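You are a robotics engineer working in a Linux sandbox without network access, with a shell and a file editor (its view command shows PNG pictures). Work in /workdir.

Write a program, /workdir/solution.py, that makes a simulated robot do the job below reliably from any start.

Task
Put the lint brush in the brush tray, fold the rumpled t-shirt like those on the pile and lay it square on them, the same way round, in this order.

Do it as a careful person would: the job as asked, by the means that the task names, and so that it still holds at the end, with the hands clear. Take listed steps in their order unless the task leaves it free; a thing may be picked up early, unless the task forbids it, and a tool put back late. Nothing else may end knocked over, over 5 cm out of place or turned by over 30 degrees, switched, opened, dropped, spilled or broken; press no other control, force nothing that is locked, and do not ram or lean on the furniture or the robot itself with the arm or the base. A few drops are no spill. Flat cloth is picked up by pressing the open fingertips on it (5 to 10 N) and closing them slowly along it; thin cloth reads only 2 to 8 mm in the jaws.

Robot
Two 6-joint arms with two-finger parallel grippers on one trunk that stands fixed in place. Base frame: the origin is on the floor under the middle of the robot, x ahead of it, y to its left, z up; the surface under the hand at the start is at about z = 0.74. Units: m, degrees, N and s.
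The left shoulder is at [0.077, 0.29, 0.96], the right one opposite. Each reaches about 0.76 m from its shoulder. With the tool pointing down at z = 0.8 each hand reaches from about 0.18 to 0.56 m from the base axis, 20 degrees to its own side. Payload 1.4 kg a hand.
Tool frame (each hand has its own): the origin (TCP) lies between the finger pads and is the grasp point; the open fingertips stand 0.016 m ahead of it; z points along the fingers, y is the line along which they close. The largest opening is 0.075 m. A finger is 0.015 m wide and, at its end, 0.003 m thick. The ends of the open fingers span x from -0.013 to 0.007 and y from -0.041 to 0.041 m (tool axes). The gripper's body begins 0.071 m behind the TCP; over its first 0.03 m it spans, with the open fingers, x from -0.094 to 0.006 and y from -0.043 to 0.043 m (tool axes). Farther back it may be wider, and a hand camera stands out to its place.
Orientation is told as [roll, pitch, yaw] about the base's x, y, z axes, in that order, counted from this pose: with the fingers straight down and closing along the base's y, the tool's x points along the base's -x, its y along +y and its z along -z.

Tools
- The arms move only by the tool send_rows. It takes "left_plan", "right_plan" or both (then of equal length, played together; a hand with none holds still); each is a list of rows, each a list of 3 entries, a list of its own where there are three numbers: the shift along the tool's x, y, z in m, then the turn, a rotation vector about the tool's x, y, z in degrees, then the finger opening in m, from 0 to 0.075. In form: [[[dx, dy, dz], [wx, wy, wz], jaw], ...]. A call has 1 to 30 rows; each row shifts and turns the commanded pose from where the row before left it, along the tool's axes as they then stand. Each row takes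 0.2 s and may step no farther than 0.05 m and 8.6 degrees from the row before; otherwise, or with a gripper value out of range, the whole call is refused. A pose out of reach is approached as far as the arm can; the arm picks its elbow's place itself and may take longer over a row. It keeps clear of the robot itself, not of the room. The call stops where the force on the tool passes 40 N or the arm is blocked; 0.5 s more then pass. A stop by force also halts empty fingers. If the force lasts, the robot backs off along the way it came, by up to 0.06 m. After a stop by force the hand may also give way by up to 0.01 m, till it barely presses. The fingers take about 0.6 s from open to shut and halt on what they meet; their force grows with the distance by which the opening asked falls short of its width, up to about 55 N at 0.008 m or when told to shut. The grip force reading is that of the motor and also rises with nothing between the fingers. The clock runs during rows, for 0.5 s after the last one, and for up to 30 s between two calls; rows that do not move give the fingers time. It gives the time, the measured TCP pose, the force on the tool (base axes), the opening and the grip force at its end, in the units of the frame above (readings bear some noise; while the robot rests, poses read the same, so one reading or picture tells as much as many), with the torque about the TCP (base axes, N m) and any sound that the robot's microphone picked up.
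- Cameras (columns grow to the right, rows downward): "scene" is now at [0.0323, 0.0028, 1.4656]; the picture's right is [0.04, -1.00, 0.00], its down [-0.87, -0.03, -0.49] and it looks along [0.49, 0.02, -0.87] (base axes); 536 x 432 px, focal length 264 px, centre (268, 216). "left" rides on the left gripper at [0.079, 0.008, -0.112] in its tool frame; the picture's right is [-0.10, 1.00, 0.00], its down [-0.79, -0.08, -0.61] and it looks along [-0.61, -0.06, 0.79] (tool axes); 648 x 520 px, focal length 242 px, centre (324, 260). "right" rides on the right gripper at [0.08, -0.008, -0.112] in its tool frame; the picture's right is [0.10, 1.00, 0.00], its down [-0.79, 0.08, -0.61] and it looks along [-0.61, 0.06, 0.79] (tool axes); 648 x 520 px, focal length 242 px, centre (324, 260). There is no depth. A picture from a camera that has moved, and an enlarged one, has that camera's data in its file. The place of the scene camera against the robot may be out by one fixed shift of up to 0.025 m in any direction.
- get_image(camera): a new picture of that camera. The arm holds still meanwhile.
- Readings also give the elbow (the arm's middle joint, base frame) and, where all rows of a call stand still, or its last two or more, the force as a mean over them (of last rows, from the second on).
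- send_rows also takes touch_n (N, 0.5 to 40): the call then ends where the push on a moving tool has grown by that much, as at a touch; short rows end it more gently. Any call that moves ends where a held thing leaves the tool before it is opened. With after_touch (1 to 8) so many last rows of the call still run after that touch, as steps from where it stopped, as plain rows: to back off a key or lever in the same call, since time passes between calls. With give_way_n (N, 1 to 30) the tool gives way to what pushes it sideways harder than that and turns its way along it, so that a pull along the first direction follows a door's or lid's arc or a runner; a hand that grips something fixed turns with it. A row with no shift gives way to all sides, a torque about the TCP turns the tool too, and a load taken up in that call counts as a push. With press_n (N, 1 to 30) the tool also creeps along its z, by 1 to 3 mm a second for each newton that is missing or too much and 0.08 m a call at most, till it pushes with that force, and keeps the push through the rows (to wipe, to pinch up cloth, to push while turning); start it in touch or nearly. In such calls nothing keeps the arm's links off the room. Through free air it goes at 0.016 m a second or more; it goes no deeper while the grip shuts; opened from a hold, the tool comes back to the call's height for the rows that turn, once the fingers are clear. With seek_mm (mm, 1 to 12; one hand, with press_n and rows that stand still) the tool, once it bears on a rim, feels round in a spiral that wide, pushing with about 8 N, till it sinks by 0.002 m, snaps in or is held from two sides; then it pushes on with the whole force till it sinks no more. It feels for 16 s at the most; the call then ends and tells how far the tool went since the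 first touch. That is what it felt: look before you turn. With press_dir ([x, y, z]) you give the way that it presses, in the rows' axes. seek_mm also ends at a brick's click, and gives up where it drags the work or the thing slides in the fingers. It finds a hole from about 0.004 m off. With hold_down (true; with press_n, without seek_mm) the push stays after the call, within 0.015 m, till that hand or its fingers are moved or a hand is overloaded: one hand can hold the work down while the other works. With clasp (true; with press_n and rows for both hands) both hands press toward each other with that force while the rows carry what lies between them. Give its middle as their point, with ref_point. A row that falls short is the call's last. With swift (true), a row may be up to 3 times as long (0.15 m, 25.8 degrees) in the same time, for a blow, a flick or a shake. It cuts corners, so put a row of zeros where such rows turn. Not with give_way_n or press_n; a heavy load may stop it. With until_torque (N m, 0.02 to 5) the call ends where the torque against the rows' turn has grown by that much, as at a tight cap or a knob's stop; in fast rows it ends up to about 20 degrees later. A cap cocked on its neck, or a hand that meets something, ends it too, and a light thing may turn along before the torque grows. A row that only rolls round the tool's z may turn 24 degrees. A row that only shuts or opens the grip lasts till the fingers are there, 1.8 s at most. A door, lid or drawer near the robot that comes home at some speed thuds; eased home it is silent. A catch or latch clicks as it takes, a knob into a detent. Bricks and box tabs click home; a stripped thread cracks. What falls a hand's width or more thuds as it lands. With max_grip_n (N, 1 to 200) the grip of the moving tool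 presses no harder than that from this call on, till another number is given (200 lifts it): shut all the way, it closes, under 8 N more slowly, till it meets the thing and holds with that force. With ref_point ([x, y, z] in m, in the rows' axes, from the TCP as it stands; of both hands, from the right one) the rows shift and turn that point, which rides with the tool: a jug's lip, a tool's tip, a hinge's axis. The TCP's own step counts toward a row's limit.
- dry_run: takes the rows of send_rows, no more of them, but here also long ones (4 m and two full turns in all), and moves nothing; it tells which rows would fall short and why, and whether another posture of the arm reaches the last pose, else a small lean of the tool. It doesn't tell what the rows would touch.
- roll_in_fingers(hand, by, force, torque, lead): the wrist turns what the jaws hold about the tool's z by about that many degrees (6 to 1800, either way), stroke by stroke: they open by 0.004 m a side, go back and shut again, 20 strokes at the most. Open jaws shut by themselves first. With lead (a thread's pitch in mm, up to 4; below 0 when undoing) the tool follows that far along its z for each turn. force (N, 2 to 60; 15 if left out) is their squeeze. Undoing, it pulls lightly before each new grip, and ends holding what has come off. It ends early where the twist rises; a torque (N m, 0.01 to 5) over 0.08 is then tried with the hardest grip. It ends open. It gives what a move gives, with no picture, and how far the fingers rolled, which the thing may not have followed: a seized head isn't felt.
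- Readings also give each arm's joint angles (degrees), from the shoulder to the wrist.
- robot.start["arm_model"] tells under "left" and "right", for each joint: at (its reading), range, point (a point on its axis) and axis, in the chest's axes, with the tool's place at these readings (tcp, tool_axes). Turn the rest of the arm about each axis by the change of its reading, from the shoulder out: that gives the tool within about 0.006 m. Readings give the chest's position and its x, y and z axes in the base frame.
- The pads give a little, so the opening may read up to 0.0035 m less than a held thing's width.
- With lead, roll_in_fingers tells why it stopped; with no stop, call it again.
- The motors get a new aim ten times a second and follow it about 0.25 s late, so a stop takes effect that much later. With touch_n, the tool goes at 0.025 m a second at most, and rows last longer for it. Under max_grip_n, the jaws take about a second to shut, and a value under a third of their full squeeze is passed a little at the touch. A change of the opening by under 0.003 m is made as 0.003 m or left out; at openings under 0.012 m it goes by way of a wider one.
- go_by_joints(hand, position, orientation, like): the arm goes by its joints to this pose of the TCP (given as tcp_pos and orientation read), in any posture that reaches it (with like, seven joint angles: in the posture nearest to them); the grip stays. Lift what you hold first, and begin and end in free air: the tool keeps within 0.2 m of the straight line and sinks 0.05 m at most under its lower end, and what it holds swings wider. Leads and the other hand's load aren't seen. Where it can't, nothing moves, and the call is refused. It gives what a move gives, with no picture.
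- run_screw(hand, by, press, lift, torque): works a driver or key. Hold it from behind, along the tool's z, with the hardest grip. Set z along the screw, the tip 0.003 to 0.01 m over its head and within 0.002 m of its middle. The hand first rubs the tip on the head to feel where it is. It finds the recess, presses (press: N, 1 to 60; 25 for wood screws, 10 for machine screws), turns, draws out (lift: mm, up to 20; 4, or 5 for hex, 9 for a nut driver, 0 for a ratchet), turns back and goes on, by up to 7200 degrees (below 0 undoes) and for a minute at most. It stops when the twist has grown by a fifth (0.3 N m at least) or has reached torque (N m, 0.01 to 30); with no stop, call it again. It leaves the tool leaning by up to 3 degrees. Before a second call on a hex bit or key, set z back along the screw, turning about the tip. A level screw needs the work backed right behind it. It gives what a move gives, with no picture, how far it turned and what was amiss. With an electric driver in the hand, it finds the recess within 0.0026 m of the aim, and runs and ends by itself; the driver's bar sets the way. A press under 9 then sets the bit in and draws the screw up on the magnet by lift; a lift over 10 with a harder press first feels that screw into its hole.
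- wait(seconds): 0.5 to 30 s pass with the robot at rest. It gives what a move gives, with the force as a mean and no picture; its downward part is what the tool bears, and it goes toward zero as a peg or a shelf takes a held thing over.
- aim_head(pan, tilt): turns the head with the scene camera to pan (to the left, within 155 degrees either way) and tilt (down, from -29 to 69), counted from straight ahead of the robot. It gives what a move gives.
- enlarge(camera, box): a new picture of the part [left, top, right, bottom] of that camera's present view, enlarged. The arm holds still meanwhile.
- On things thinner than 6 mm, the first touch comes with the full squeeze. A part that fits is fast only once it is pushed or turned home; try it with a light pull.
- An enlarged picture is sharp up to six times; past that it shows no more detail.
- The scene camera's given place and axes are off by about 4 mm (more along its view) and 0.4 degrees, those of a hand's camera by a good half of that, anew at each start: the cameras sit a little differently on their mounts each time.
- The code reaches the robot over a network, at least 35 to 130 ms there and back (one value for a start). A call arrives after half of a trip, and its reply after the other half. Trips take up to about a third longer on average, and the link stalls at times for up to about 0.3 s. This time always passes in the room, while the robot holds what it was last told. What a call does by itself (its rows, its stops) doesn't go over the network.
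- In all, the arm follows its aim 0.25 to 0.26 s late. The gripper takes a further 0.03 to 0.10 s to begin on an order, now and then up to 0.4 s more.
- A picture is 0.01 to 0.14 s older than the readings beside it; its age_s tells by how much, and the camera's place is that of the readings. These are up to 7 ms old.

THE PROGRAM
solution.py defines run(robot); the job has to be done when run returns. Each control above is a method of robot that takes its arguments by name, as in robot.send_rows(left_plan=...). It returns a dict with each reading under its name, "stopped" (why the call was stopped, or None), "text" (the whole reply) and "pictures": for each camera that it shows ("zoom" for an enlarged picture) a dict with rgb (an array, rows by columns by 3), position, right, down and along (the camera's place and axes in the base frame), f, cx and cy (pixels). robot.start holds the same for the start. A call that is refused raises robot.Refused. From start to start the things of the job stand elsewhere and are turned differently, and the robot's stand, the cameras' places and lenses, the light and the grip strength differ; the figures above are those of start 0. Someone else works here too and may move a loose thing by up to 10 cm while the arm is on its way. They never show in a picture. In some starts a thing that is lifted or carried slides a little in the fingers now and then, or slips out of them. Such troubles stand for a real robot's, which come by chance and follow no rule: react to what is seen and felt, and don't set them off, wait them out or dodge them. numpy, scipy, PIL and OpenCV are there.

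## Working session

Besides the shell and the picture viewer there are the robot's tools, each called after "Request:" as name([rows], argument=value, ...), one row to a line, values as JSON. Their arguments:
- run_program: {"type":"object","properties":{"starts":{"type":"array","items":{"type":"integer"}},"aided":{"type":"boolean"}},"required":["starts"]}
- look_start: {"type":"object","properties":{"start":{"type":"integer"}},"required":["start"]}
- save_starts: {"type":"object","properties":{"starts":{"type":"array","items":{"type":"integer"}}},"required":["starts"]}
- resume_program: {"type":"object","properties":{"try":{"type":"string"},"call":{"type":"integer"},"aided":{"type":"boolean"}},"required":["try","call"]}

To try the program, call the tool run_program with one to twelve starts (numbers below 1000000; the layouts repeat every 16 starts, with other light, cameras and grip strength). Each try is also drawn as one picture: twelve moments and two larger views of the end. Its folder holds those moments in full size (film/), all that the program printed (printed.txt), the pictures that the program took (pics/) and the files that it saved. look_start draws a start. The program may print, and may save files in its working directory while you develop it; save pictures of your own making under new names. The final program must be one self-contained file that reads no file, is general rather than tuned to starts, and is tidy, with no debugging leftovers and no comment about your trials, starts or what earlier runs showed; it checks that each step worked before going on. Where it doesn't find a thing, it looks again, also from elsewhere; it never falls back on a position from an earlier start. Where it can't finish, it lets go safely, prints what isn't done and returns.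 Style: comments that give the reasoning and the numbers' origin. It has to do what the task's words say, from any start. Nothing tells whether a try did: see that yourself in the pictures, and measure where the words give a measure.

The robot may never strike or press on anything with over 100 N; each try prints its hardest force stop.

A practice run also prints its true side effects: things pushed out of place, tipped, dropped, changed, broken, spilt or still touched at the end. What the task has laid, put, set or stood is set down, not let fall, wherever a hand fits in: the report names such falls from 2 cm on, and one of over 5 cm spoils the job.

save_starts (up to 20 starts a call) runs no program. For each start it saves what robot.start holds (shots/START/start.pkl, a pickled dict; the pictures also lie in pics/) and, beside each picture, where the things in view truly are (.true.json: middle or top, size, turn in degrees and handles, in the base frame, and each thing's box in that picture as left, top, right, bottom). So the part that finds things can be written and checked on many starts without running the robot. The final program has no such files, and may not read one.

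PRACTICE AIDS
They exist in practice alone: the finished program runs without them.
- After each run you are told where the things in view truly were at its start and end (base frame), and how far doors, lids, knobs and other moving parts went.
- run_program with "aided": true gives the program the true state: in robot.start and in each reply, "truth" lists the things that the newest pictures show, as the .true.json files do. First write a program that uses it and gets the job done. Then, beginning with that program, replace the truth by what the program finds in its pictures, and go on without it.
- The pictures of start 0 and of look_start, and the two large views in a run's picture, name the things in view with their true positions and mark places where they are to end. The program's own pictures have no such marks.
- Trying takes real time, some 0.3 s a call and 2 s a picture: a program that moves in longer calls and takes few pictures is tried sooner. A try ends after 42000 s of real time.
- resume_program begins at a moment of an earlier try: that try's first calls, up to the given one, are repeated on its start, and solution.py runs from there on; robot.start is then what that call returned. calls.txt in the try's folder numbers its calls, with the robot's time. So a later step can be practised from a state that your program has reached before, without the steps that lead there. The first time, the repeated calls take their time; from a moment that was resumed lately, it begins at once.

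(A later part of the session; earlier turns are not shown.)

```bash
cd /workdir; sed -n 520,980p src/src.py
```

```text
        self.now = robot.start
        self.reach = {h: Reach(robot.start["arm_model"][h], robot.start["chest position"]) for h in HANDS}
        self.aim = {h: self.pose(h) for h in HANDS}
        self.jaw = {h: min(OPEN, self.width(h)) for h in HANDS}
        self.shifts = [np.zeros(2)]
        self.touch = {}
        self.view = None

    def pose(self, hand):
        R = Rotation.from_euler("xyz", self.now[hand + "_orientation"], degrees=True).as_matrix() @ DOWN
        return np.array(self.now[hand + "_tcp_pos"]) + TIP * R[:, 2], R

    def width(self, hand):
        return self.now[hand + "_width"]

    def offset(self):
        """What the hands' cameras have found so far of the scene camera's error."""
        return np.median(self.shifts, axis=0)

    def play(self, tracks, **options):
        """Send the tracks as steps from the commanded poses, which are kept in self.aim. True if they ran to their end."""
        for first in range(0, len(next(iter(tracks.values()))), 30):
            plans = {}
            for hand, track in tracks.items():
                p, R = self.aim[hand]
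                rows = plans[hand + "_plan"] = []
                for p2, R2, jaw in track[first:first + 30]:
                    shift = R.T @ (p2 - p - TIP * (R2[:, 2] - R[:, 2]))
                    turn = Rotation.from_matrix(R.T @ R2).as_rotvec(degrees=True)
                    rows.append([shift.tolist(), turn.tolist(), float(np.clip(jaw, 0, OPEN))])
                    p, R = p2, R2
            self.now = self.robot.send_rows(**plans, **options)
            short = [h for h in tracks if any(key.startswith(h) and "out of reach" in key for key in self.now)]
            arrived = not self.now["stopped"] and not (short and "press_n" in options)
            for hand, track in tracks.items():
                p, R, self.jaw[hand] = track[first:first + 30][-1]
                # Where one hand falls short the call may end for both; mere lag is under 0.025.
                behind = hand in short or short and np.linalg.norm(self.pose(hand)[0] - p) > 0.025
                self.aim[hand] = self.pose(hand) if self.now["stopped"] or behind else (p, R)
                arrived = arrived and np.linalg.norm(self.aim[hand][0] - p) < 0.02
            if not arrived:
                return False
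        return True

    def tracks(self, ways, step):
        """Rows through each hand's waypoints, in which None keeps a value. step: a row's length, or one for each waypoint."""
        last = {h: (*self.aim[h], self.jaw[h]) for h in ways}
        tracks = {h: [] for h in ways}
        for k in range(len(next(iter(ways.values())))):
            goal = {h: [old if new is None else new for new, old in zip(ways[h][k], last[h])] for h in ways}
            spins = {h: Rotation.from_matrix(last[h][1].T @ goal[h][1]).as_rotvec() for h in ways}
            far = max(np.linalg.norm(goal[h][0] - last[h][0]) for h in ways) / (step[k] if isinstance(step, list) else step)
            turned = max(np.degrees(np.linalg.norm(spins[h])) for h in ways) / 8.4
            n = max(1, int(np.ceil(max(far, turned) - 1e-6)))
            for h in ways:
                p, R, jaw = last[h]
                tracks[h] += [(p + (goal[h][0] - p) * s, R @ spin(spins[h] * s), jaw + (goal[h][2] - jaw) * s)
                              for s in np.arange(1, n + 1) / n]
                last[h] = tracks[h][-1]
        return tracks

    def go(self, ways, step=0.045, rest=0):
        """Move through waypoints, leaning the fingers outward (by 5 degrees a row at most) wherever the reach asks for it."""
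        tracks = self.tracks({h: way if isinstance(way, list) else [way] for h, way in ways.items()}, step)
        for h, track in tracks.items():
            reach, rows = self.reach[h], np.arange(len(track))
            leans = np.array([reach.lean(p, R) for p, R, _ in track])
            leans = (leans - 5 * np.abs(rows[:, None] - rows)).max(1)
            tracks[h] = [(p, reach.leaned(p, R, lean), jaw) for (p, R, jaw), lean in zip(track, leans)]
        return self.play({h: track + track[-1:] * rest for h, track in self.tracks(tracks, 0.047).items()})

    def must(self, ways, **how):
        if not self.go(ways, **how):
            raise Trouble(self.now["stopped"] or "a pose was out of reach")

    def nudge(self, shifts, step, jaws=None):
        """Shift the hands from their present aims, so that what has been added against their lag stays."""
        return self.play(self.tracks({h: [(self.aim[h][0] + shift, None, jaws and jaws[h])] for h, shift in shifts.items()}, step))

    def settle(self, goals, tries):
        """The soft joints stop short of the aim: add most of what is missing, till it is under 0.003."""
        for _ in range(tries):
            miss = {h: goal - self.pose(h)[0] for h, goal in goals.items()}
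            shifts = {h: np.clip(0.8 * m, -0.015, 0.015) for h, m in miss.items() if np.abs(m).max() >= 0.003}
            if not shifts or not self.nudge(shifts, 0.03):
                break

    def open(self, hands, jaw):
        self.play({h: [(*self.aim[h], jaw)] for h in hands})

    def park(self, hands=HANDS):
        """Draw the hands back to their shoulders, out of the scene camera's view of the work."""
        homes = {"left": (np.array([0.2, 0.33, 1.005]), attitude(0, 15), OPEN),
                 "right": (np.array([0.18, -0.48, 0.985]), attitude(-50, 10, -50), OPEN)}
        self.go({h: [(homes[h][0] + [0.1, 0, -0.02], *homes[h][1:]), homes[h]] for h in hands})

    def give_up_hold(self, pile=None):
        """Set down whatever is still held, let go and draw back, first the hand that is nearer its own side."""
        spots = {h: np.maximum(self.aim[h][0][:2], [0.27, -1]) for h in HANDS}
        floor = {h: PILE_TOP if pile and pile.beyond(spots[h]) < 0.01 else TABLE for h in HANDS}
        holding = [h for h in HANDS if self.jaw[h] < 0.005 and self.width(h) > 0.001]
        if holding:
            self.go({h: (at(spots[h], floor[h] + 0.012), None, None) for h in holding}, step=0.02)
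        self.open(HANDS, 0.045)
        for h in sorted(HANDS, key=lambda h: abs(spots[h][1] - self.reach[h].base[1])):
            if self.aim[h][0][2] < 0.9:
                self.go({h: (at(spots[h], 0.91), None, None)})
            self.park([h])

    def face_table(self, pan=-3, tilt=57):
        self.now = self.robot.aim_head(pan=pan, tilt=tilt)
        self.view = self.robot.get_image(camera="scene")["pictures"]["scene"]

    def look(self, area=WORK):
        """Plan of the table from an enlarged scene picture that just covers the area."""
        uv = project(self.view, [(x, y, TABLE) for x in area[:2] for y in area[2:]])
        h, w = self.view["rgb"].shape[:2]
        box = np.r_[np.clip(uv.min(0) - 4, 0, [w, h]), np.clip(uv.max(0) + 4, 0, [w, h])]
        pic = self.robot.enlarge(camera="scene", box=[int(v) for v in box])["pictures"]["zoom"]
        return Plan(dict(pic, position=pic["position"] + SCENE_SHIFT), TABLE + 0.005, area)

    def glance(self, hand, xy, z, size=0.12):
        """Plan of what lies round a spot, from that hand's camera."""
        pic = self.robot.get_image(camera=hand)["pictures"][hand]
        return Plan(pic, z, (xy[0] - size, xy[0] + size, xy[1] - size, xy[1] + size))

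    def views(self, hands):
        """Plans of the table from one viewpoint after another: the head, the head turned, each of these free hands."""
        yield self.look()
        for pan in (15, -20):
            self.face_table(pan, 52)
            plan = self.look()
            self.face_table()
            yield plan
        for hand in hands:
            self.go({hand: (at([0.36, 0.6 * self.reach[hand].base[1]], 1.03), attitude(0), OPEN)})
            plan = Plan(self.robot.get_image(camera=hand)["pictures"][hand], TABLE + 0.005, WORK)
            self.park([hand])
            yield plan

    def search(self, name, find, hands=HANDS):
        for plan in self.views(hands):
            found = find(plan)
            if found:
                return found
        raise Trouble(f"{name} is not to be seen")

    def hover(self, poses, z):
        """Bring the hands over their spots (xy, attitude, jaw), by a way that is well clear of the platform."""
        ways = {}
        for h, (xy, R, jaw) in poses.items():
            p = self.aim[h][0]
            ways[h] = [(np.array([max(p[0], 0.3, xy[0] - 0.05), p[1], min(p[2], 0.95)]), None, jaw),
                       (np.array([max(xy[0] - 0.01, 0.25), xy[1] + 0.13 * (self.reach[h].base[1] - xy[1]), z + 0.05]), R, None),
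                       (at(xy, z), R, None)]
        self.must(ways)

    def astray(self, hand, xy, most):
        """What the fingertips lack to a spot, along the line on which they close."""
        p, R = self.pose(hand)
        line = unit(at(R[:2, 1], 0))
        return line * np.clip((at(xy, 0) - p) @ line, -most, most)

    def pinch(self, spots, force, jaws=None, sweeps=None):
        """Set the hovering fingertips on the cloth, close them and lift. False if they came down on the pile instead."""
        above = {}
        for h, xy in spots.items():
            # The lowest corner of the leaned fingers stops 0.022 over the table; the press goes on along the fingers' line.
            R = self.aim[h][1]
            above[h] = at(xy - 0.025 * R[:2, 2], TABLE + 0.022 + abs(R[2, 1]) * self.jaw[h] / 2 + max(0.013 * R[2, 0], 0))
        self.nudge({h: above[h] - self.pose(h)[0] for h in spots}, 0.03, jaws)
        self.settle(above, 2)
        self.nudge({h: -0.024 * UP for h in spots}, 0.013)
        if any(self.pose(h)[0][2] > TABLE + 0.025 and self.pose(h)[0][1] < -0.2 for h in spots):
            self.nudge({h: 0.06 * UP for h in spots}, 0.03)
            return False
        # On the table the fingers follow only part of a sideways step, hence the factor.
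        miss = {h: 1.4 * self.astray(h, xy, 0.014) for h, xy in spots.items()}
        miss = {h: m for h, m in miss.items() if m[0] >= 0 or room(self.aim[h][0] + m - 0.02 * UP, self.aim[h][1]) >= 0.012}
        goals = {h: spots[h] + sweep for h, sweep in (sweeps or {}).items() if np.any(sweep)}
        self.press_shut(list(spots), force, 0.07, miss, goals)
        return True

    def press_shut(self, hands, force, lift, miss, goals):
        """Press the open fingertips down, close them slowly and lift. miss: side steps to make; goals: where to end up shut."""
        down = unit(sum(-self.aim[h][1][2] for h in hands))
        press = dict(press_n=force, press_dir=down.tolist(), max_grip_n=35)

        def close(rows, shifts, **how):
            """Each row: the part of the side step made, and the part of the way to a gap of 0.014 (above 1: shut)."""
            tracks = {}
            for h in hands:
                (p, R), wide = self.aim[h], self.jaw[h] - 0.014
                # The lower finger of a dipped hand would rise off the table as it closes: the hand sinks by as much.
                tracks[h] = [(p + part * shifts.get(h, 0) - (0.0002 * (i + 1) + way * wide / 2 * abs(R[2, 1])) * UP,
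                              R, 0 if way > 1 else self.jaw[h] - way * wide) for i, (part, way) in enumerate(rows)]
            if self.play(tracks, **how):
                return True
            self.jaw.update({h: min(self.width(h), OPEN) for h in hands})
            return False

        still, shut = [(0, 0)] * 4, [(1, 1.1)] * 3
        if goals:
            # The finger on the table sticks and would draw the hand off the cloth: close by thirds and steer against it.
            first = {h: self.pose(h)[0][:2] for h in goals}
            lead = {h: miss.get(h, 0) + 0.01 * at(unit(goals[h] - first[h]), 0) + self.astray(h, goals[h], 0.03) / 3 for h in goals}
            close(still + [(0.5, 0), (1, 0.12), (1, 0.33)], {**miss, **lead}, **press)
            for part, rest in ((0.67, 0.5), (1, 1)):
                steer = {h: 1.5 * self.astray(h, first[h] + part * (goals[h] - first[h]), 0.014) for h in goals}
                close([(0.7, 0.1 * rest), (1, 0.5 * rest), (1, rest)], steer)
            done = close(shut, {})
        else:
            done = close(still + [(0.55, 0.375), (1, 0.69), (1, 1)] + shut, miss, **press)
        # Cloth that gives between the fingers can end the call early, as if it had been lost: press again and finish.
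        for _ in range(2):
            done = done or close(still[1:] + [(0, 1)] + shut, {}, **press)
        self.touch.update({h: self.pose(h)[0] for h in hands})
        self.nudge({h: lift * UP for h in hands}, 0.035, {h: 0 for h in hands})
        low = [h for h in hands if self.pose(h)[0][2] < self.touch[h][2] + 0.012]
        if low:
            self.nudge({h: 0.03 * UP for h in low}, 0.035)
        # The press has crept the commanded pose down by an untold amount. In the air the hand hangs 0.003 below it.
        for h in hands:
            p, R = self.aim[h]
            crept = R @ down
            self.aim[h] = p + crept * (self.pose(h)[0][2] + 0.003 - p[2]) / crept[2], R

    def release(self, sweeps, at_wall=None, jaw=0.025):
        """Open, brush the edge that stood in the jaws flat by the given sweep, and draw back (off the wall, for a hand at it)."""
        ways = {}
        for h, sweep in sweeps.items():
            p, R = self.aim[h]
            swept, away = p + at(sweep, 0.002), unit(UP - R[:, 2] - at(0.5 * Y, 0) * (h == at_wall))
            if min(room(swept + s * away, R) for s in (0.04, 0.09)) < 0.015:
                away = UP
            ways[h] = [(q, R, jaw) for q in (p + 0.0005 * UP, p + 0.001 * UP, swept, swept + 0.04 * away, swept + 0.09 * away)]
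        self.go(ways, step=[0.02, 0.02, 0.012, 0.02, 0.045])


# ---------------------------------------------------------------- the brush

GRIP_BACK = 0.047                   # from the brush's middle to the grip: on the round handle, clear of the head
RELAY, RELAY_YAW = np.array([0.338, 0.206]), -5.0   # at the far left of the right hand's reach, the handle across its way


def brush_attitude(body, hand, spot, yaw):
    """Fingers across the handle. The right hand takes it leaned, as it has to be at the far tray, so the brush lands nearly flat."""
    reach = body.reach[hand]
    turns = sorted((yaw, yaw + 180), key=lambda turn: abs(wrap(turn)))
    options = [attitude(turns[0], lean, turns[0] + 90) for lean in (22, 26, 30) if hand == "right"]
    options += [attitude(turn, lean, reach.toward(spot)) for turn in turns for lean in range(0, 57, 2)]
    for R in options:
        if min(reach.slack(spot, R), reach.slack(spot + 0.04 * UP, R)) > 0.012:
            return R
    raise Trouble("the brush is out of reach")


def grip_brush(body, hand, middle, yaw, on_cloth):
    """Grip the handle. Returns the gripped point of its axis, the brush's bearing and the fingertips' attitude and place."""
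    spot = at(middle - GRIP_BACK * heading(yaw), TABLE)
    R = brush_attitude(body, hand, spot, yaw)
    high = 0.06 if spot[1] > 0.19 else 0.1          # more room over the shirt, the pile and the tray
    body.must({hand: [(spot + [0.02, 0, 0.17], R, OPEN), (spot + high * UP, R, OPEN)]})
    near = body.glance(hand, middle, TABLE + BRUSH_TOP, 0.16)
    pad = find_pad(near)
    #L 'pad', hand, middle.round(3), round(yaw), pad
    if pad:
        # A pad that looks too long lies higher than the table: on the shirt or on the pile.
        eye = near.pic["position"][2]
        top = np.clip(eye - (eye - near.z) * PAD_LENGTH / pad[2], near.z, near.z + 0.045) if on_cloth else near.z
        yaw += wrap(pad[1] - yaw, 180)
        seen = near.lift(pad[0], top) - PAD_TO_MIDDLE * heading(yaw)
        if np.linalg.norm(seen - middle) > 0.045 + top - near.z:
            raise Trouble("the brush has been moved")
        spot = at(seen - GRIP_BACK * heading(yaw), top - BRUSH_TOP)
        R = brush_attitude(body, hand, spot, yaw)
    tip = spot + HANDLE * UP + 0.008 * R[:, 2] + 0.014 * abs(R[2, 1]) * UP
    # Along the fingers' own line the handle stays between them, whatever its true height.
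    above = tip - 0.04 * R[:, 2]
    body.must({hand: (above, R, 0.058)}, step=0.03)
    body.settle({hand: above}, 1)
    body.nudge({hand: 0.034 * R[:, 2]}, 0.012)
    body.press_shut([hand], 5 if on_cloth else 2, 0.04, {}, {})
    if not 0.015 < body.width(hand) < 0.04 or body.now[hand + "_gripper_force"] < 8:
        raise Trouble("the fingers don't hold the brush's handle")
    return spot + HANDLE * UP, yaw, R, tip


def carry_brush(body, hand, way, step):
    body.must({hand: way}, step=step)
    if body.width(hand) < 0.012:
        raise Trouble("the brush slipped out of the fingers")


def let_go_brush(body, hand):
    p, R = body.aim[hand]
    body.open([hand], 0.042)
    body.go({hand: [(p - 0.045 * R[:, 2] + 0.02 * UP, R, None), (p - 0.1 * R[:, 2] + 0.06 * UP, R, None)]}, step=[0.02, 0.045])
    body.park([hand])


def pass_brush_on(body, middle, yaw, on_cloth):
    """The left hand lays the brush where the right hand, which alone reaches the tray, can take it."""
    _, yaw, _, tip = grip_brush(body, "left", middle, yaw, on_cloth)
    goal = at(RELAY - GRIP_BACK * heading(yaw + wrap(RELAY_YAW - yaw, 180)), TABLE + 0.004)
    R = attitude(RELAY_YAW)
    carry_brush(body, "left", [(at(goal, tip[2] + 0.025), R, None), (goal, R, None)], [0.03, 0.012])
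    let_go_brush(body, "left")


def tray_pose(body, tray, hold, yaw, R, tip):
    """Pose that lays the held brush along the tray's middle, rolled as little as the reach allows."""
    (centre, tray_yaw), reach = tray, body.reach["right"]
    for roll in sorted(range(-20, 51, 2), key=abs):
        for head in (tray_yaw, tray_yaw + 180):
            out = head + 90 if heading(head + 90) @ (centre - reach.base) > 0 else head - 90
            out += 0.4 * wrap(reach.toward(centre) - out)
            turn = tilt(roll, out) @ spin(np.radians(head - yaw) * UP)
            # The floor is 0.004 thick, and a rolled head touches it with its edge, some 0.02 from the axis.
            height = TABLE + 0.006 + HANDLE + 0.02 * abs(np.sin(np.radians(roll)))
            goal = at(centre - GRIP_BACK * heading(head), height) + turn @ (tip - hold)
            if min(reach.slack(goal + rise * UP, turn @ R) for rise in (0, 0.035)) > 0.012:
                return goal, turn @ R
    raise Trouble("the tray is out of reach")


def tray_offset(body, tray):
    """How far the right hand's camera sees the tray to the side of where the scene camera put it."""
    centre, yaw = tray
    near = body.glance("right", centre, TABLE + TRAY_RIM * 0.7, 0.2)
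    side = heading(wrap(yaw + 90, 180))
    # Only the picture above the fingertips is free of the gripper.
    free = near.seen & (near.uv[..., 1] < project(near.pic, body.pose("right")[0])[1] - 10)
    along, across = (near.xy - centre) @ heading(yaw), (near.xy - centre) @ side
    band = free & (np.abs(along) < 0.1) & (np.abs(across) < 0.095) & ~near.blue
    dull = opened(band & (near.light < 0.7 * np.percentile(near.light[band], 90)), 0.004) if band.any() else band
    if dull.sum() < 500:
        return np.zeros(2)
    # The held brush hides the far rim; the near one is 0.056 from the middle.
    shift = np.percentile(across[dull], 1) + 0.056
    #L 'tray', round(shift, 3), dull.sum()
    return side * shift if abs(shift) < 0.03 else np.zeros(2)


def put_in_tray(body, middle, yaw, on_cloth):
    body.must({"right": (np.array([0.32, -0.1, 0.935]), attitude(20), None)})
    hold, yaw, R, tip = grip_brush(body, "right", middle, yaw, on_cloth)
    tray = body.search("the tray", find_tray, hands=())
    goal, R2 = tray_pose(body, tray, hold, yaw, R, tip)
    # Low over the rumpled shirt (0.05 high), so that a brush that slips doesn't fall far.
    half = R @ spin(Rotation.from_matrix(R.T @ R2).as_rotvec() / 2)
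    way = [(at(tip, 0.83), R, None), (np.array([0.47, -0.06, 0.835]), half, None),
           (at(goal - [0.07, 0, 0], 0.825), R2, None), (goal + 0.035 * UP, R2, None)]
    carry_brush(body, "right", way, [0.025, 0.04, 0.04, 0.025])
    above = goal + at(tray_offset(body, tray), 0.025)
    body.nudge({"right": above - body.pose("right")[0]}, 0.015)
    body.settle({"right": above}, 1)
    body.nudge({"right": -0.027 * UP}, 0.009)
    # At this stretch the joints' friction can swallow that whole step.
    high = body.pose("right")[0][2] - goal[2]
    #L 'brush high', high
    if high > 0.01:
        body.nudge({"right": -min(high - 0.004, 0.022) * UP}, 0.009)
    let_go_brush(body, "right")


def in_tray(brush, tray):
    """The handle's end and the wider head both lie within the tray's floor (0.25 x 0.1)."""
    ends = brush[0] + np.outer([-0.093, 0.093], heading(brush[1])) - tray[0]
    return np.all(np.abs(ends @ heading(tray[1])) < 0.123) and np.all(np.abs(ends @ heading(tray[1] + 90)) < [0.04, 0.027])


def stow_brush(body):
    """Each round starts from a fresh look, so a brush that was moved or has slipped is simply taken again."""
    def find(plan):
        brush, tray = find_brush(plan), find_tray(plan)
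        return brush and tray and (plan, brush, tray)

    missed = False
    for _ in range(8):
        plan, brush, tray = body.search("the brush or its tray", find)
        #L 'brush', brush, tray
        if in_tray(brush, tray):
            return
        grip = brush[0] - GRIP_BACK * heading(brush[1])
        on_cloth = plan.blue[np.linalg.norm(plan.xy - grip, axis=-1) < 0.04].mean() > 0.35
        relayed = np.linalg.norm(brush[0] - RELAY) < 0.04 and abs(wrap(brush[1] - RELAY_YAW, 180)) < 20 and not missed
        step = pass_brush_on if grip[1] > 0.17 and not relayed else put_in_tray
        missed = step is put_in_tray
        try:
            step(body, *brush, on_cloth)
        except Trouble as trouble:
            print(f"Trying again: {trouble}.")
            body.give_up_hold()
    raise Trouble("the brush is not in its tray")


# ---------------------------------------------------------------- holding cloth

class Grip:
    """A pinch astride an edge: one finger lands on the table, the other on the cloth, so all layers come up.

    deep: how far inside the edge the jaws meet. dip: degrees by which the outer finger is lowered, to get under the cloth.
    sweep: how far the hand moves inward while it closes. least: the thinnest reading that means all layers.
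    lean: the least lean of the fingers away from the shoulder. clear: the room to keep from the platform.
    """

    def __init__(self, edge, inward, yaw, deep, jaw, dip=0, sweep=0.0, least=0.001, lean=-30, clear=0.014):
        self.edge, self.inward, self.xy, self.sweep = edge, inward, edge + deep * inward, sweep * inward
        self.yaw, self.jaw, self.dip, self.least, self.lean, self.clear = yaw, jaw, dip, least, lean, clear
        self.shift = np.zeros(2)

    def deepen(self):
        self.xy, self.sweep = self.xy + 0.007 * self.inward, self.sweep + 0.007 * self.inward
        self.jaw, self.dip = min(self.jaw + 0.012, OPEN), self.dip + 2

    def attitude(self, reach):
        """The most upright attitude that reaches; it leans about the closing line only, so that both fingers touch."""
        xy = np.maximum(self.xy - self.sweep + self.shift, [NEAREST, -1])
        outward = 1 if abs(wrap(self.yaw - reach.toward(xy))) < 90 else -1
        options = [reach.unwound(at(xy, TABLE), tilt(self.dip, bearing(self.inward)) @ attitude(self.yaw, outward * lean, self.yaw))
                   for lean in sorted(range(self.lean, 43, 2), key=abs)]
        return max(options, key=lambda R: min(reach.slack(at(xy, TABLE + 0.05), R) - 0.014, reach.slack(at(xy, TABLE), R) - 0.008,
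                                              room(at(xy, TABLE - 0.015), R) - self.clear + 0.002, 0))

    def spot(self, R):
        """Where the hand goes and how wide it opens: next to the wall or the platform it stays back."""
        wanted = xy = self.xy + self.shift - self.sweep
        if xy[1] + self.jaw / 2 > LEFTMOST:
            return np.array([xy[0], LEFTMOST - self.jaw / 2]), self.jaw
        while xy[0] < NEAREST or room(at(xy, TABLE - 0.015), R) < self.clear:
            xy = xy + 0.001 * X
        return xy, min(self.jaw + 2 * max((xy - wanted) @ self.inward, 0), OPEN)

    def rest(self, spot):
        """The way that the hand has to go inward from that spot while it closes."""
        return self.inward * max((self.xy + self.shift - spot) @ self.inward, 0.001) if np.any(self.sweep) else self.sweep


def take(body, plan, pile, grips, corners=False):
    """Each hand checks its spot with its own camera and pinches; one that reads too little cloth tries again, deeper."""
    todo = list(grips)
    for attempt in range(3):
        over, spots, jaws = {}, {}, {}
        for h in todo:
            grips[h].shift = body.offset()
            R = grips[h].attitude(body.reach[h])
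            xy, jaw = grips[h].spot(R)
            over[h] = xy, R, jaw
        if attempt:
            body.must({h: (at(xy, TABLE + 0.05), R, jaw) for h, (xy, R, jaw) in over.items()})
        else:
            body.hover(over, TABLE + 0.05)
        for h, (xy, R, _) in over.items():
            shift, misfit = sight(plan, body.glance(h, xy, plan.z), body.offset(), pile)
            #L 'sight', h, grips[h].xy.round(3), shift.round(3), round(misfit, 3)
            if not attempt and not corners and misfit < POOR_FIT / 2 and R[2, 2] < -0.93:
                body.shifts.append(shift)
            if not misfit < POOR_FIT:
                shift = body.offset()
            # A corner fixes both directions; a plain edge is trusted only near what the earlier sights agree on.
```

```bash
cd /workdir; sed -n 980,1460p src/src.py
```

```text
            # A corner fixes both directions; a plain edge is trusted only near what the earlier sights agree on.
            if len(body.shifts) > 4 and not corners:
                shift = body.offset() + np.clip(shift - body.offset(), -0.008, 0.008)
            grips[h].shift = shift
            spots[h], jaws[h] = grips[h].spot(R)
        if not body.pinch(spots, 6 + 2 * attempt, jaws, {h: grips[h].rest(spots[h]) for h in todo}):
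            #L 'pinched nothing: on the pile',
            grips[min(todo, key=lambda h: spots[h][1])].xy += 0.014 * Y
            continue
        #L 'pinched', [(h, 'deep', round((body.touch[h][:2] - grips[h].shift - grips[h].edge) @ grips[h].inward, 4), 'width', body.width(h)) for h in todo]
        todo = [h for h in todo if not (grips[h].least if attempt < 2 else 0.001) < body.width(h) < 0.025]
        if not todo:
            return
        for h in todo:
            grips[h].deepen()
    raise Trouble("the fingers got no cloth")


def check_hold(body):
    if min(body.width(h) for h in HANDS) < 0.0005:
        raise Trouble("the cloth slipped out of the fingers")


class Line:
    """The shirt held along y between both hands, as on a clothes line: hem in the left hand, shoulder in the right."""
    TAUT = 0.018    # the soft arms pull with a few newtons when the cloth holds them back by this much

    def __init__(self, body, span, right_yaw, left):
        self.body, self.span, self.left = body, span, left
        self.yaws = {"left": -20, "right": right_yaw}

    def move(self, path, step=0.04, rest=0):
        """path: x, z, how much the span is eased there, and how far the line is shifted to the left."""
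        ways = {h: [] for h in HANDS}
        for x, z, ease, shift in path:
            # Up high the fingers point ahead, for reach; near the robot they point back, to clear the platform.
            pitch = np.clip(220 * (z - 0.95), 0, 75) - np.clip(200 * (0.34 - x), 0, 20)
            for h, y in (("left", self.left), ("right", self.left - self.span + ease)):
                ways[h].append((np.array([x, y + shift, z]), tilt(pitch, 0) @ attitude(self.yaws[h]), None))
        self.body.must(ways, step=step, rest=rest)
        check_hold(self.body)

    def lag(self):
        return self.span - self.body.pose("left")[0][1] + self.body.pose("right")[0][1]

    def tighten(self, x, z):
        """Draw the hands apart till the cloth holds them back by more than the joints' friction does."""
        free = self.lag()
        for _ in range(7):
            self.span += 0.02
            self.move([(x, z, 0, 0)], step=0.02, rest=1)
            held = self.lag() - free
            #L 'span', round(self.span, 3), round(free, 3), round(held, 3)
            if held > self.TAUT - 0.004:
                break
        self.span += self.TAUT - held

    def lay(self):
        """Let the shirt hang out, set its lower edge down far ahead and draw it back, so that the table strokes it smooth."""
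        # 0.58 over the table even the sleeve hangs free. The line ends as near as the hands can go, with the hem
        # just short of the wall, which leaves the collar clear of the pile.
        top, far, near, shift = 1.32, 0.75, 0.254, 0.426 - self.left
        self.move([(0.52, top - 0.05, 0.03, 0), (0.52, top, 0, 0)], rest=1)
        self.tighten(0.52, top)
        self.move([(0.5, top + 0.01, 0, 0), (far - 0.045, top - 0.02, 0, 0), (far, 1.235, 0, 0), (0.72, 1.13, 0.005, 0),
                   (near + 0.09, 0.85, self.TAUT, shift - 0.006), (near, 0.785, self.TAUT + 0.015, shift),
                   (near, TABLE + 0.012, self.TAUT + 0.02, shift)], step=[0.02, 0.047, 0.047, 0.047, 0.04, 0.03, 0.02])
        self.body.release({"left": 0.008 * Y, "right": -0.008 * Y})
        self.body.park()


class Pair:
    """Both hands on the corners at the right end of the folded cloth: the left hand on the near one, the right on the far one.

    thick: the far corner's height. gathered: by how much the pinches draw the cloth between the hands together.
    """

    def __init__(self, body, shirt, pile, axis, deep, thick, least, gathered):
        across = clockwise(axis)
        turned, grips = bearing(across), {}
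        for h, angle, height in (("left", 35, 0.005), ("right", 148, thick)):
            inward = heading(turned + angle)
            rim = shirt.edge[np.abs((shirt.edge - shirt.long_side(h == "right")[0]) @ across) < 0.04]
            corner = shirt.plan.lift(rim[rim @ inward < (rim @ inward).min() + 0.003].mean(0), TABLE + height) + 0.005 * axis
            # The outer finger needs room beside the pile, and there the left hand must lean to stay under the right arm.
            corner[1] = max(corner[1], pile.edge[:, 1].max() + 0.036)
            lean = 20 if h == "left" and corner[1] < -0.17 else -30
            grips[h] = Grip(corner, inward, turned + angle - 90, deep, 2 * deep + 0.016, dip=4, sweep=0.008, least=least, lean=lean)
        # The corners are too close for two upright hands: the left one takes its own first and lies back.
        take(body, shirt.plan, pile, {"left": grips["left"]}, corners=True)
        body.must({"left": (None, attitude(-55, 48, -105), None)})
        take(body, shirt.plan, pile, {"right": grips["right"]}, corners=True)
        left, right = (body.touch[h][:2] - grips[h].shift for h in HANDS)
        self.body, self.middle = body, (left + right) / 2
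        self.span, self.skew = (right - left) @ across - gathered, (left - right) @ axis
        # error: what each hand has to add to the scene camera's places; the pressed right arm also gives by 0.012.
        # lead: what it has to add against its lag.
        self.error = {"left": grips["left"].shift, "right": grips["right"].shift + (gathered + 0.012) * heading(turned + 20)}
        self.lead = {h: np.zeros(3) for h in HANDS}
        #L 'pair', left, right, self.span, self.skew, self.error

    def move(self, stops, step, exact=False):
        """stops: middle, height, bearing from the left hand to the right, how far the end is turned over, and both attitudes."""
        body, ways = self.body, {h: [] for h in HANDS}
        for xy, z, turn, over, *attitudes in stops:
            half = (at(self.span * heading(turn), 0) + self.skew * at(heading(over)[0] * heading(turn - 90), heading(over)[1])) / 2
            for h, side, angles in zip(HANDS, (-1, 1), attitudes):
                ways[h].append((at(xy + self.error[h], z) + side * half + self.lead[h], attitude(*angles), None))
        for attempt in range(4):
            if body.go(ways, step=step):
                break
            if body.now["stopped"] or attempt == 3:
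                raise Trouble(body.now["stopped"] or "the arms are in each other's way")
            ways = self.dodged(ways)
        check_hold(body)
        if exact:
            # The taut cloth may hold the hands short of the span; that part of their lag is left alone.
            goals = {h: ways[h][-1][0] - self.lead[h] for h in HANDS}
            line = goals["right"] - goals["left"]
            short = unit(line) * max((line - body.pose("right")[0] + body.pose("left")[0]) @ unit(line), 0) / 2
            body.settle({"left": goals["left"] + short, "right": goals["right"] - short}, 2)
            self.lead = {h: 0.7 * (body.aim[h][0] - goals[h]) for h in HANDS}

    def dodged(self, ways):
        """The stops still ahead. The left hand passes between the right upper arm and the platform: it leans away from what it met."""
        body = self.body
        here, points = body.aim["left"][0], np.array([p for p, _, _ in ways["left"]])
        ahead = int(np.argmin(np.linalg.norm(points - here, axis=1)))
        ahead += ahead + 1 < len(points) and (here - points[ahead]) @ (points[ahead + 1] - points[ahead]) > 0
        ways = {h: [(*body.aim[h], None)] + way[ahead:] for h, way in ways.items()}
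        turn = tilt(7 if "other arm" in body.now["text"] else -5, body.reach["left"].toward(here))
        return dict(ways, left=[(p + at(0.005 * X, 0), turn @ R, None) for p, R, _ in ways["left"]])


# ---------------------------------------------------------------- folding

def spread(body, shirt, pile):
    """First lay of the rumpled shirt, which lies with its hem toward the robot: by its left shoulder and the hem below that."""
    # The rumpled shoulder stands some 0.025 high. The fold meets it 0.19 from the sleeve's tip.
    shirt = shirt.raised(0.025, pile)
    tip = shirt.edge[np.argmax(shirt.edge @ [0.6, 1])]
    shoulder = shirt.ends(tip - 0.19 * Y, X)[1] - 0.012 * X
    for attempt in range(3):
        spot = shoulder + body.offset() - 0.015 * attempt * X
        body.hover({"right": (spot, attitude(125), 0.055)}, TABLE + 0.06)
        body.pinch({"right": spot}, 4)
        if 0.001 < body.width("right") < 0.025:
            break
    else:
        raise Trouble("the fingers got no cloth")
    # Drawing the shoulder to the right makes room for the left hand.
    body.must({"right": [(at(shoulder + 0.02 * X, 0.83), None, None), (np.array([0.6, -0.13, 0.87]), attitude(100), None)]})
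    shirt = body.search("the t-shirt", lambda plan: Shirt.find(plan, pile), hands=())
    corner = shirt.edge[np.argmax(shirt.edge @ [-1, 1])]
    # At this hem the hand's camera comes down past the platform's edge, and a wrist 6 degrees off shifts it by 0.015.
    take(body, shirt.plan, pile, {"left": Grip(shirt.ends(corner - 0.06 * Y, X)[0], X, 50, 0.008, 0.05, dip=3, clear=0.022)})
    body.must({"left": (np.array([0.38, 0.3, 0.95]), attitude(15), None), "right": (np.array([0.56, -0.14, 0.97]), attitude(10), None)})
    Line(body, 0.55, right_yaw=10, left=0.412).lay()


def turn_over(body, shirt, pile):
    """Take the spread shirt along its far fold and lay it anew: that fold becomes the near one."""
    # A packet 0.286 wide has its folds 0.107 inside the seams. The cloth bends some 0.03 from the jaws' middle at
    # the hem; at the shoulder the grip is a gripper's half width outside the collar.
    far = FarSide(shirt)
    shoulder = far.shoulder(0.083)
    hem = shirt.ends(far.corner - 0.072 * far.across, far.axis)[1]
    turned = bearing(far.across)
    #L 'turn', far.collar, turned, hem, shoulder
    # The hem's two layers may lie 0.02 apart, so that grip is deep, and it must read thick enough for both.
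    take(body, shirt.plan, pile, {"left": Grip(hem, -far.axis, min(turned, 0) - 14, 0.033, 0.07, dip=4, sweep=0.013, least=0.0029),
                                  "right": Grip(shoulder, far.axis, turned + 15, 0.009, 0.046)})
    line = Line(body, min(np.linalg.norm(hem - shoulder) - 0.06, 0.6), right_yaw=50, left=0.406)
    line.move([(0.53, 0.93, 0.01, 0)])
    line.lay()


def fold_far(body, shirt, pile):
    """Fold the far side in: the left hand takes the hem's corner, the right one the top of the sleeve."""
    edge, far = shirt.edge, FarSide(shirt)
    near, along = shirt.long_side(False, (0.06, 0.05))
    collar = shirt.collar(-along)
    if collar is None:
        raise Trouble("the collar is not to be seen")
    # The fold runs from 0.136 beside the collar's middle to the hem. The strip is to be 0.01 narrower than
    # the pile, as it spreads by that much when it is doubled.
    neck = (collar - near) @ clockwise(along)
    point = collar + (np.clip(neck + 0.136, 0.266, 0.278) - neck) * clockwise(along)
    axis = unit(near + ((far.corner - near) @ along) * along + 0.275 * clockwise(along) - point)
    across = clockwise(axis)
    corner = edge[np.argmax(edge @ (across + axis))]
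    top = walk(edge, int(np.argmax(edge @ (across - 0.5 * axis))), int(np.argmax(edge @ -axis)))
    top = top[np.linalg.norm(top - top[0], axis=1) > 0.025]
    sleeve = top[np.argmin(np.abs((top - point) @ across - 0.178))]
    #L 'far', point.round(3), round(bearing(axis), 1), 'neck', round(neck, 3), 'corner', corner, sleeve
    turned = min(bearing(far.across), 3)
    grips = {"left": Grip(corner - 0.008 * across, heading(turned - 108), turned - 18, 0.008, 0.045),
             "right": Grip(sleeve, heading(turned + 120), turned + 30, 0.008, 0.044)}
    take(body, shirt.plan, pile, grips)
    spots = {h: g.spot(body.aim[h][1])[0] + g.sweep for h, g in grips.items()}
    # The shoulder, with its seam, bends in a wider curve that uses up 0.032 of the flap and bulges by 0.018 while held.
    flap = {h: (grips[h].xy - point) @ across - used for h, used in zip(HANDS, (0, 0.032))}
    bulge = {"left": 0, "right": 0.018}

    def place(h, part, z, more=0.0):
        """part: 1 at the grip, 0 over the fold, -1 at the mirrored grip. The sleeve goes a little toward the hem, off the collar."""
        xy = spots[h] + ((part - 1) * flap[h] - more) * across + (part - 1) * 0.009 * (h == "right") * axis
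        xy[1] = min(xy[1], LEFTMOST - 0.03)
        return at(xy, TABLE + z), tilt(24 - 4 * part, 0) @ attitude(grips[h].yaw * max(part, -0.4)), None

    # A flat arc leaves the flap slack, so the body isn't dragged. It stops 0.03 short; a look tells the rest, since
    # the fold moves half as far as the hands.
    short = 0.03
    body.must({h: [place(h, 0.55, 0.02 + 0.42 * f), place(h, 0, 0.015 + 0.7 * f), place(h, -0.5, 0.02 + 0.35 * f),
                   place(h, -1, 0.04, -short)] for h, f in flap.items()}, step=0.025)
    check_hold(body)
    held = body.search("the t-shirt", lambda plan: Shirt.find(plan, pile), hands=())
    fold, direction = held.side(np.linspace(0.0, 0.26, 20), True)
    wide = {h: (fold + direction * ((g.xy - fold) @ axis) - point) @ across for h, g in grips.items()}
    #L 'held', wide
    more = {h: np.clip(2 * (wide[h] - bulge[h]), 0.0, 0.045) - short for h in HANDS}
    body.must({h: [place(h, -1, 0.03, more[h] - 0.004), place(h, -1, 0.012, more[h])] for h in HANDS}, step=0.015)
    body.release({h: -0.015 * across for h in HANDS}, at_wall="left")
    body.park()


def far_edge(plan, y):
    """The cloth's farthest point at that y. The arms hide the rest while they hold the shoulders."""
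    return np.array([plan.xy[opened(plan.blue, 0.004) & (np.abs(plan.xy[..., 1] - y) < 0.012), 0].max(), y])


def hem_showing(held, strip):
    """By how much the hem's near corner shows beside the chest that is held over it, told from the print in the chest's middle."""
    near, axis = strip.long_side(False)
    collar, words = strip.collar(-axis), find_print(held.plan, held.mask, TABLE + 0.03)
    if collar is None or not words:
        return 0.0
    # Where both halves lie flush, the edge is 0.129 from the print, and a little more with a wide near shoulder.
    flush = 0.129 + ((collar - near) @ clockwise(axis) - 0.135) / 2
    rel = held.edge - words[0]
    return -(rel[(rel @ axis > 0) & (rel @ axis < 0.11)] @ clockwise(axis)).min() - flush


def fold_collar(body, shirt, pile):
    """Draw the strip to the right by its shoulders, up over the pile, then carry them back and over onto the hem.

    The drawing brings the hem to where both hands reach it, and leaves the fold next to the pile.
    """
    (near, axis), (far, _) = shirt.long_side(False), shirt.long_side(True)
    hem = shirt.ends((near + far) / 2, axis)[1]
    pair = Pair(body, shirt, pile, axis, deep=0.017, thick=0.012, least=0.002, gathered=0.002)
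    pair.skew += 0.01               # the left grip, on the thinner corner, gives that much more cloth
    start, turned = pair.middle, bearing(axis) - 90
    # From the grips the collar's tips stand out by so much, and the hem by so much. With the tips the packet
    # is to be 0.38 long, and the fold's curve takes 0.025: that tells how far past the hem the hands must end.
    tips, length = start @ axis - (shirt.edge @ axis).min() + 0.01, (hem - start) @ axis - 0.01
    past_hem = 2 * (0.38 - tips) - length + 0.025
    #L 'strip', round(turned, 1), 'length', length, 'tips', tips

    def go(stops, step, exact=False):
        """stops: y, height over the table, how far the end is turned over, and each hand's yaw, lean and its bearing."""
        pair.move([(start + (y - start[1]) * heading(turned + 90), TABLE + z, turned, *rest) for y, z, *rest in stops], step, exact)

    # The left hand reaches to y = -0.4 and the right one to 0.2. Lifting the end by 0.2 shortens the strip by 0.066.
    turn = max(0.204 - past_hem - length + 0.066, -0.4)
    drawn = hem[1] - (turn + length - 0.066)
    end = hem[1] - drawn + past_hem
    go([(start[1] - 0.03, 0.11, 30, (-55, 52, -95), (58, 5, 20)),
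        (turn, 0.2, 50, (-55, 68, -80), (58, 10, 0))], 0.03, exact=True)
    # The drawn strip drifts sideways. The way back follows that, as far as the platform lets the left hand.
    moved = far_edge(body.look(), 0) - far_edge(shirt.plan, drawn)
    near_x = (start + (end - start[1]) * axis)[0] - pair.span / 2 + body.offset()[0]
    drift = max(np.clip(moved @ heading(turned), -0.04, 0.02) - 0.006, NEAREST + 0.01 - near_x)
    near_x += drift
    start, turned = start + (turn - start[1]) * axis, turned - np.degrees(drift / (end - turn))
    #L 'top', round(turn, 3), 'end', round(end, 3), past_hem, 'drift', drift
    # The left hand lies low till it is out from under the right arm. Then each hand turns about its corner, as the
    # corner does when it is laid over, and the error that the left arm had at full stretch fades.
    go([(turn + 0.1, 0.165, 90, (-50, 63, -78), (58, 5, 0)),
        (turn + 0.21, 0.115, 135, (-25, 47, -68), (55, 5, 20))], 0.03)
    pair.error["left"] = (pair.error["left"] + body.offset()) / 2
    go([(-0.07, 0.1, 150, (35, 28, -60), (45, 8, 30))], 0.03, exact=True)
    pair.error["left"] = body.offset()

    def lay_over(via):
        lean = np.interp(near_x, [0.24, 0.28], [0, 16])
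        go([via, (end - 0.07, 0.1, 160, (78 - lean, lean + 2, -45), (-50, 25, 45))], 0.03)
        go([(end - 0.003, 0.04, 180, (82 - lean, lean, -45), (-55, 30, 50))], 0.02, exact=True)

    lay_over((0.0, 0.1, 160, (52, 22, -50), (5, 12, 35)))
    # If the hem shows by more than 0.01, the chest is lifted off it and laid that much nearer.
    held = body.search("the t-shirt", lambda plan: Shirt.find(plan, pile), hands=())
    nearer = min(hem_showing(held, shirt), 0.03, near_x - NEAREST - 0.01)
    #L 'hem shows', hem_showing(held, shirt), nearer
    if nearer > 0.01:
        go([(end - 0.07, 0.14, 160, (62, 18, -45), (-50, 25, 45))], 0.03)
        start, near_x = start - nearer * heading(turned), near_x - nearer
        lay_over((end - 0.11, 0.17, 160, (58, 20, -48), (-35, 22, 42)))
    body.nudge({h: -0.024 * UP for h in HANDS}, 0.013)
    body.release({"left": 0.024 * heading(turned + 150), "right": 0.028 * heading(turned + 35)})
    body.park()


def fold_shirt(body):
    """Each round looks at the shirt and takes the step that its shape calls for, so no step builds on one that failed."""
    pile = body.search("the pile", Pile.find)

    def find(plan):
        here = Pile.find(plan, pile) or pile    # while the shirt touches it, the pile has no outline of its own
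        shirt = Shirt.find(plan, here)
        return shirt and (shirt, here)

    step, turns, troubles, face_up = None, 0, 0, True
    for _ in range(13):
        #S body, pile, {None: 'brush', fold_far: 'strip', fold_collar: 'packet'}.get(step, f'down{turns}')
        shirt, pile = body.search("the t-shirt", find)
        if step is fold_collar and shirt.is_packet():
            return shirt, pile
        # The print may be hidden by the folded side, so the lays are counted too.
        face_up = face_up or shirt.shows_print()
        if step in (fold_far, fold_collar) and shirt.is_strip():
            step = fold_collar
        elif not shirt.is_spread():
            step = spread
        elif turns and not face_up and (shirt.is_smooth() or turns > 3 and step is turn_over):
            step = fold_far
        else:
            step = turn_over
        try:
            step(body, shirt, pile)
        except Trouble as trouble:
            troubles += 1
            if troubles > 3:
                raise
            print(f"Trying again: {trouble}.")
            body.give_up_hold(pile)
        else:
            turns += step is turn_over
            face_up ^= step in (spread, turn_over)
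    raise Trouble("the t-shirt doesn't come to lie flat")


# ---------------------------------------------------------------- stacking

def error_at_pile(body, plan, pile):
    """What the right hand has to add to the scene camera's places at the pile's near right corner, where it will let go."""
    spot = pile.middle - [pile.length / 2 - 0.04, pile.width / 2 - 0.025] + body.offset()
    body.must({"right": [(at(spot + 0.03 * X, 0.92), attitude(-32), OPEN), (at(spot, PILE_TOP + 0.05), None, None)]}, step=0.03)
    scene = Plan(plan.pic, Pile.RIM, (0.1, *WORK[1:]))
    shift, misfit = sight(scene, body.glance("right", spot, Pile.RIM), body.offset(), nearest=0.158)
    #L 'at pile', shift, misfit
    body.must({"right": [(at(spot + 0.03 * X, 0.88), None, None), (at(spot + 0.08 * X, 0.94), None, None)]})
    return shift if misfit < POOR_FIT else body.offset()


def tail_astray(body, pile, shape, due, turned=0):
    """How far the packet's collar end lies from where it is due (from the pile's middle). shape: its outline from that point.

    Cloth on cloth shows no edge. So the outline is fitted to cover what sticks out past the pile, and no bare table.
    """
    x, y = pile.middle
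    pic = body.look((x - 0.066, x + 0.434, y - 0.22, y + 0.5)).pic
    # While the packet is still turned, its raised part covers the right half of the pile.
    plan = Plan(pic, PILE_TOP + 0.003, (x + 0.054, x + 0.274, y - (0.01 if turned else 0.22), y + 0.28))
    x, y = plan.xy[..., 0] - x, plan.xy[..., 1] - y
    free = plan.seen & ((x > 0.134) | (x > 0.074) & (y < -0.09))    # not hidden by the arms
    bare = free & ~plan.blue & (plan.light > 0.3)
    packet = free & plan.blue & ~grown(plan.drawn(pile.seen_in(plan)), 0.004)
    votes = (bare.astype(np.float32) - packet) * Plan.CELL ** 2

    def misfit(shift):
        turn = turned + np.degrees(shift @ heading(turned + 90) / TOW)
        covered = plan.drawn(pile.middle + due + shift + shape @ np.array([heading(turn), heading(turn + 90)]))
        return votes[covered].sum() + 0.08 * shift @ shift

    return min(np.mgrid[-0.032:0.033:0.004, -0.06:0.061:0.003].reshape(2, -1).T, key=misfit)


def middle_line(packet):
    """Two points of the packet's middle line: near its fold and at its collar."""
    axis = unit(packet.long_side(False)[1] + packet.long_side(True)[1])
    up, across = packet.edge @ axis, clockwise(axis)
    fold, tail = (np.mean([packet.ends(s * axis, across) for s in part], axis=(0, 1))
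                  for part in (up.min() + np.linspace(0.04, 0.1, 7), up.max() - np.linspace(0.055, 0.085, 7)))
    collar = packet.collar(axis)
    # The fold is the thicker end, so it looks 0.003 too far away.
    return fold - 0.003 * across, tail if collar is None else (tail + collar) / 2


def stack(body, packet, pile):
    """Tow the packet by the corners of its fold. Its loose ends trail and keep their order, as they would not in the air."""
    packet = packet.raised(0.012, pile)
    fold, tail = middle_line(packet)
    axis = unit(tail - fold)
    shape = (packet.edge - tail) @ np.c_[axis, -clockwise(axis)]
    shape[:, 0] -= shape[:, 0].max()
    at_pile = error_at_pile(body, packet.plan, pile)
    pair = Pair(body, packet, pile, axis, deep=0.023, thick=0.025, least=0.003, gathered=0.008)
    # Where the hands' middle has to end for the packet's middle to lie on that of the pile. The fold, held up
    # in the jaws, rolls out by 0.012 toward the robot when it is let go.
    up, aside = (packet.edge - pair.middle) @ axis, (pair.middle - fold) @ clockwise(axis)
    end = pile.middle - (up.min() + up.max()) / 2 * X + [0.012, 0.006]
    square = wrap(pile.yaw, 180) - 90
    #L 'packet', round(bearing(clockwise(axis)), 1), 'wide', packet.width, np.ptp(packet.edge @ clockwise(axis)), 'up', up.min(), up.max(), 'aside', aside
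    #L 'end', end, pile.middle

    def go(stops, step, exact=False):
        """stops: x and y from the end, height, bearing from the left hand to the right, each hand's yaw, lean and its bearing."""
        pair.move([(end + [x, y] + aside * heading(turn), z, turn, 0, *both) for x, y, z, turn, *both in stops], step, exact)

    # Cloth can't push, so in the turn the packet follows the right hand like a trailer 0.27 long. The way swings out
    # as far as such a trailer needs to end straight without ever backing, which would crease it. It runs 0.09 over
    # the pile, so that the packet climbs the edge and doesn't push it. The left hand lies low under the right arm.
    go([(*(pair.middle - end + [0.035, -0.045]), 0.83, 0, (-55, 48, -100), (55, 8, 0)),
        (0.255, 0.19, 0.845, 0, (-55, 48, -85), (55, 18, 5)),
        (0.258, 0.11, 0.855, -3, (-55, 54, -75), (52, 18, 0))], 0.03)
    pair.error["right"] = (pair.error["right"] + at_pile) / 2
    go([(0.243, 0.025, 0.862, -17, (-63, 64, -70), (38, 16, -10)),
        (0.205, -0.039, 0.87, -35, (-73, 69, -73), (20, 12, -20)),
        (0.158, -0.072, 0.878, -53, (-85, 69, -78), (2, 8, -30))], 0.03)
    pair.error["right"] = at_pile
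    go([(0.122, -0.076, 0.88, -66, (-95, 65, -83), (-10, 4, -35))], 0.022)
    # Here, at the widest, the collar should have 0.098 left to swing. The way is widened by what it lags behind that.
    wider = np.clip(tail_astray(body, pile, shape, [0.203, 0.098], 28)[1], -0.015, 0.018)
    #L 'wider', wider
    go([(0.087, -0.057 - wider, 0.88, -80, (-109, 55 + 250 * wider, -91), (-22, 0, 0))], 0.022)
    go([(0.055, -0.014 - wider / 2, 0.868, square + 1, (-128, 43, -110), (-32, 0, 0)),
        (0.028, 0, 0.82, square, (-134, 38, -128), (-32, 0, 0))], 0.015, exact=True)
    # 0.028 short of the end the collar still sticks out past the pile, and tells how far there is left to go.
    # Pulling one corner ahead of the other swings it to the middle; then the left one takes up its slack.
    astray = tail_astray(body, pile, shape, [np.ptp(up) / 2 + 0.018, 0])
    end[0] -= np.clip(astray[0], -0.01, 0.018)
    turn = np.clip(-1.1 * astray[1] / TOW, -0.11, 0.13)
    #L 'astray', astray[1], end, astray[0]
    for part in (1, 0.5) if turn < -0.05 else (1,):
        ahead = (part * turn * pair.span - pair.skew) / 2
        least = max(0.21 - pair.error["left"][0] + ahead, 0.195 - at_pile[0] - ahead) - end[0]    # both hands clear the platform
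        x = max((part - 1) * abs(turn) * pair.span / 2, least)
        go([(x, 0, 0.812, square + np.degrees(part * turn), (-136, 36, -135), (-32, 0, 0))], 0.012, exact=True)
    body.nudge({h: -0.016 * UP for h in HANDS}, 0.013)
    body.release({"left": 0.02 * heading(100), "right": 0.02 * heading(-125)})
    body.go({"left": (np.array([0.3, -0.08, 0.95]), attitude(-80), None), "right": (np.array([0.25, -0.54, 0.96]), attitude(-30), None)})
    body.park()


def check_stack(body, pile):
    """The shirt must lie within 0.025 of the pile's edges, with its print where that of the shirt below is."""
    now = body.search("a square pile", lambda plan: Pile.find(plan, pile))
    # Seen at a slant, an edge may lie at any height from the old rim to the new one; the loose chest is higher still.
    edge = outline(now.plan, now.mask)
    over = np.min([pile.beyond(now.plan.lift(edge, z)) for z in (Pile.RIM, PILE_TOP + 0.02)], axis=0).max()
    below, above = find_print(pile.plan, pile.mask, PILE_TOP), find_print(now.plan, now.mask, PILE_TOP + 0.03)
    if not above or Shirt.find(now.plan, now):
        raise Trouble("the t-shirt doesn't lie on the pile with its chest up")
    off = np.abs(above[0] - (below[0] if below else pile.middle)).max()
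    measures = f"it passes the pile's edges by {100 * over:.1f} cm and its print is {100 * off:.1f} cm off"
    if max(over, off) > 0.025:
        raise Trouble("the t-shirt doesn't lie square: " + measures)
    print(f"The t-shirt lies on the pile: {measures}.")


def run(robot):
    body, pile = Body(robot), None
    to_do = ["put the brush in its tray", "fold the t-shirt", "lay it square on the pile"]
    try:
        body.face_table()
        body.park()
        stow_brush(body)
        to_do.pop(0)
        packet, pile = fold_shirt(body)
        to_do.pop(0)
        stack(body, packet, pile)
        #S body, pile, 'done'
        check_stack(body, pile)
    # An outline without the expected parts shows as an empty selection of points, hence ValueError.
    except (Trouble, ValueError, robot.Refused) as trouble:
        #L __import__('traceback').format_exc(),
        body.give_up_hold(pile)
        print(f"Stopped: {trouble}. Not done: {'; '.join(to_do)}.")
```

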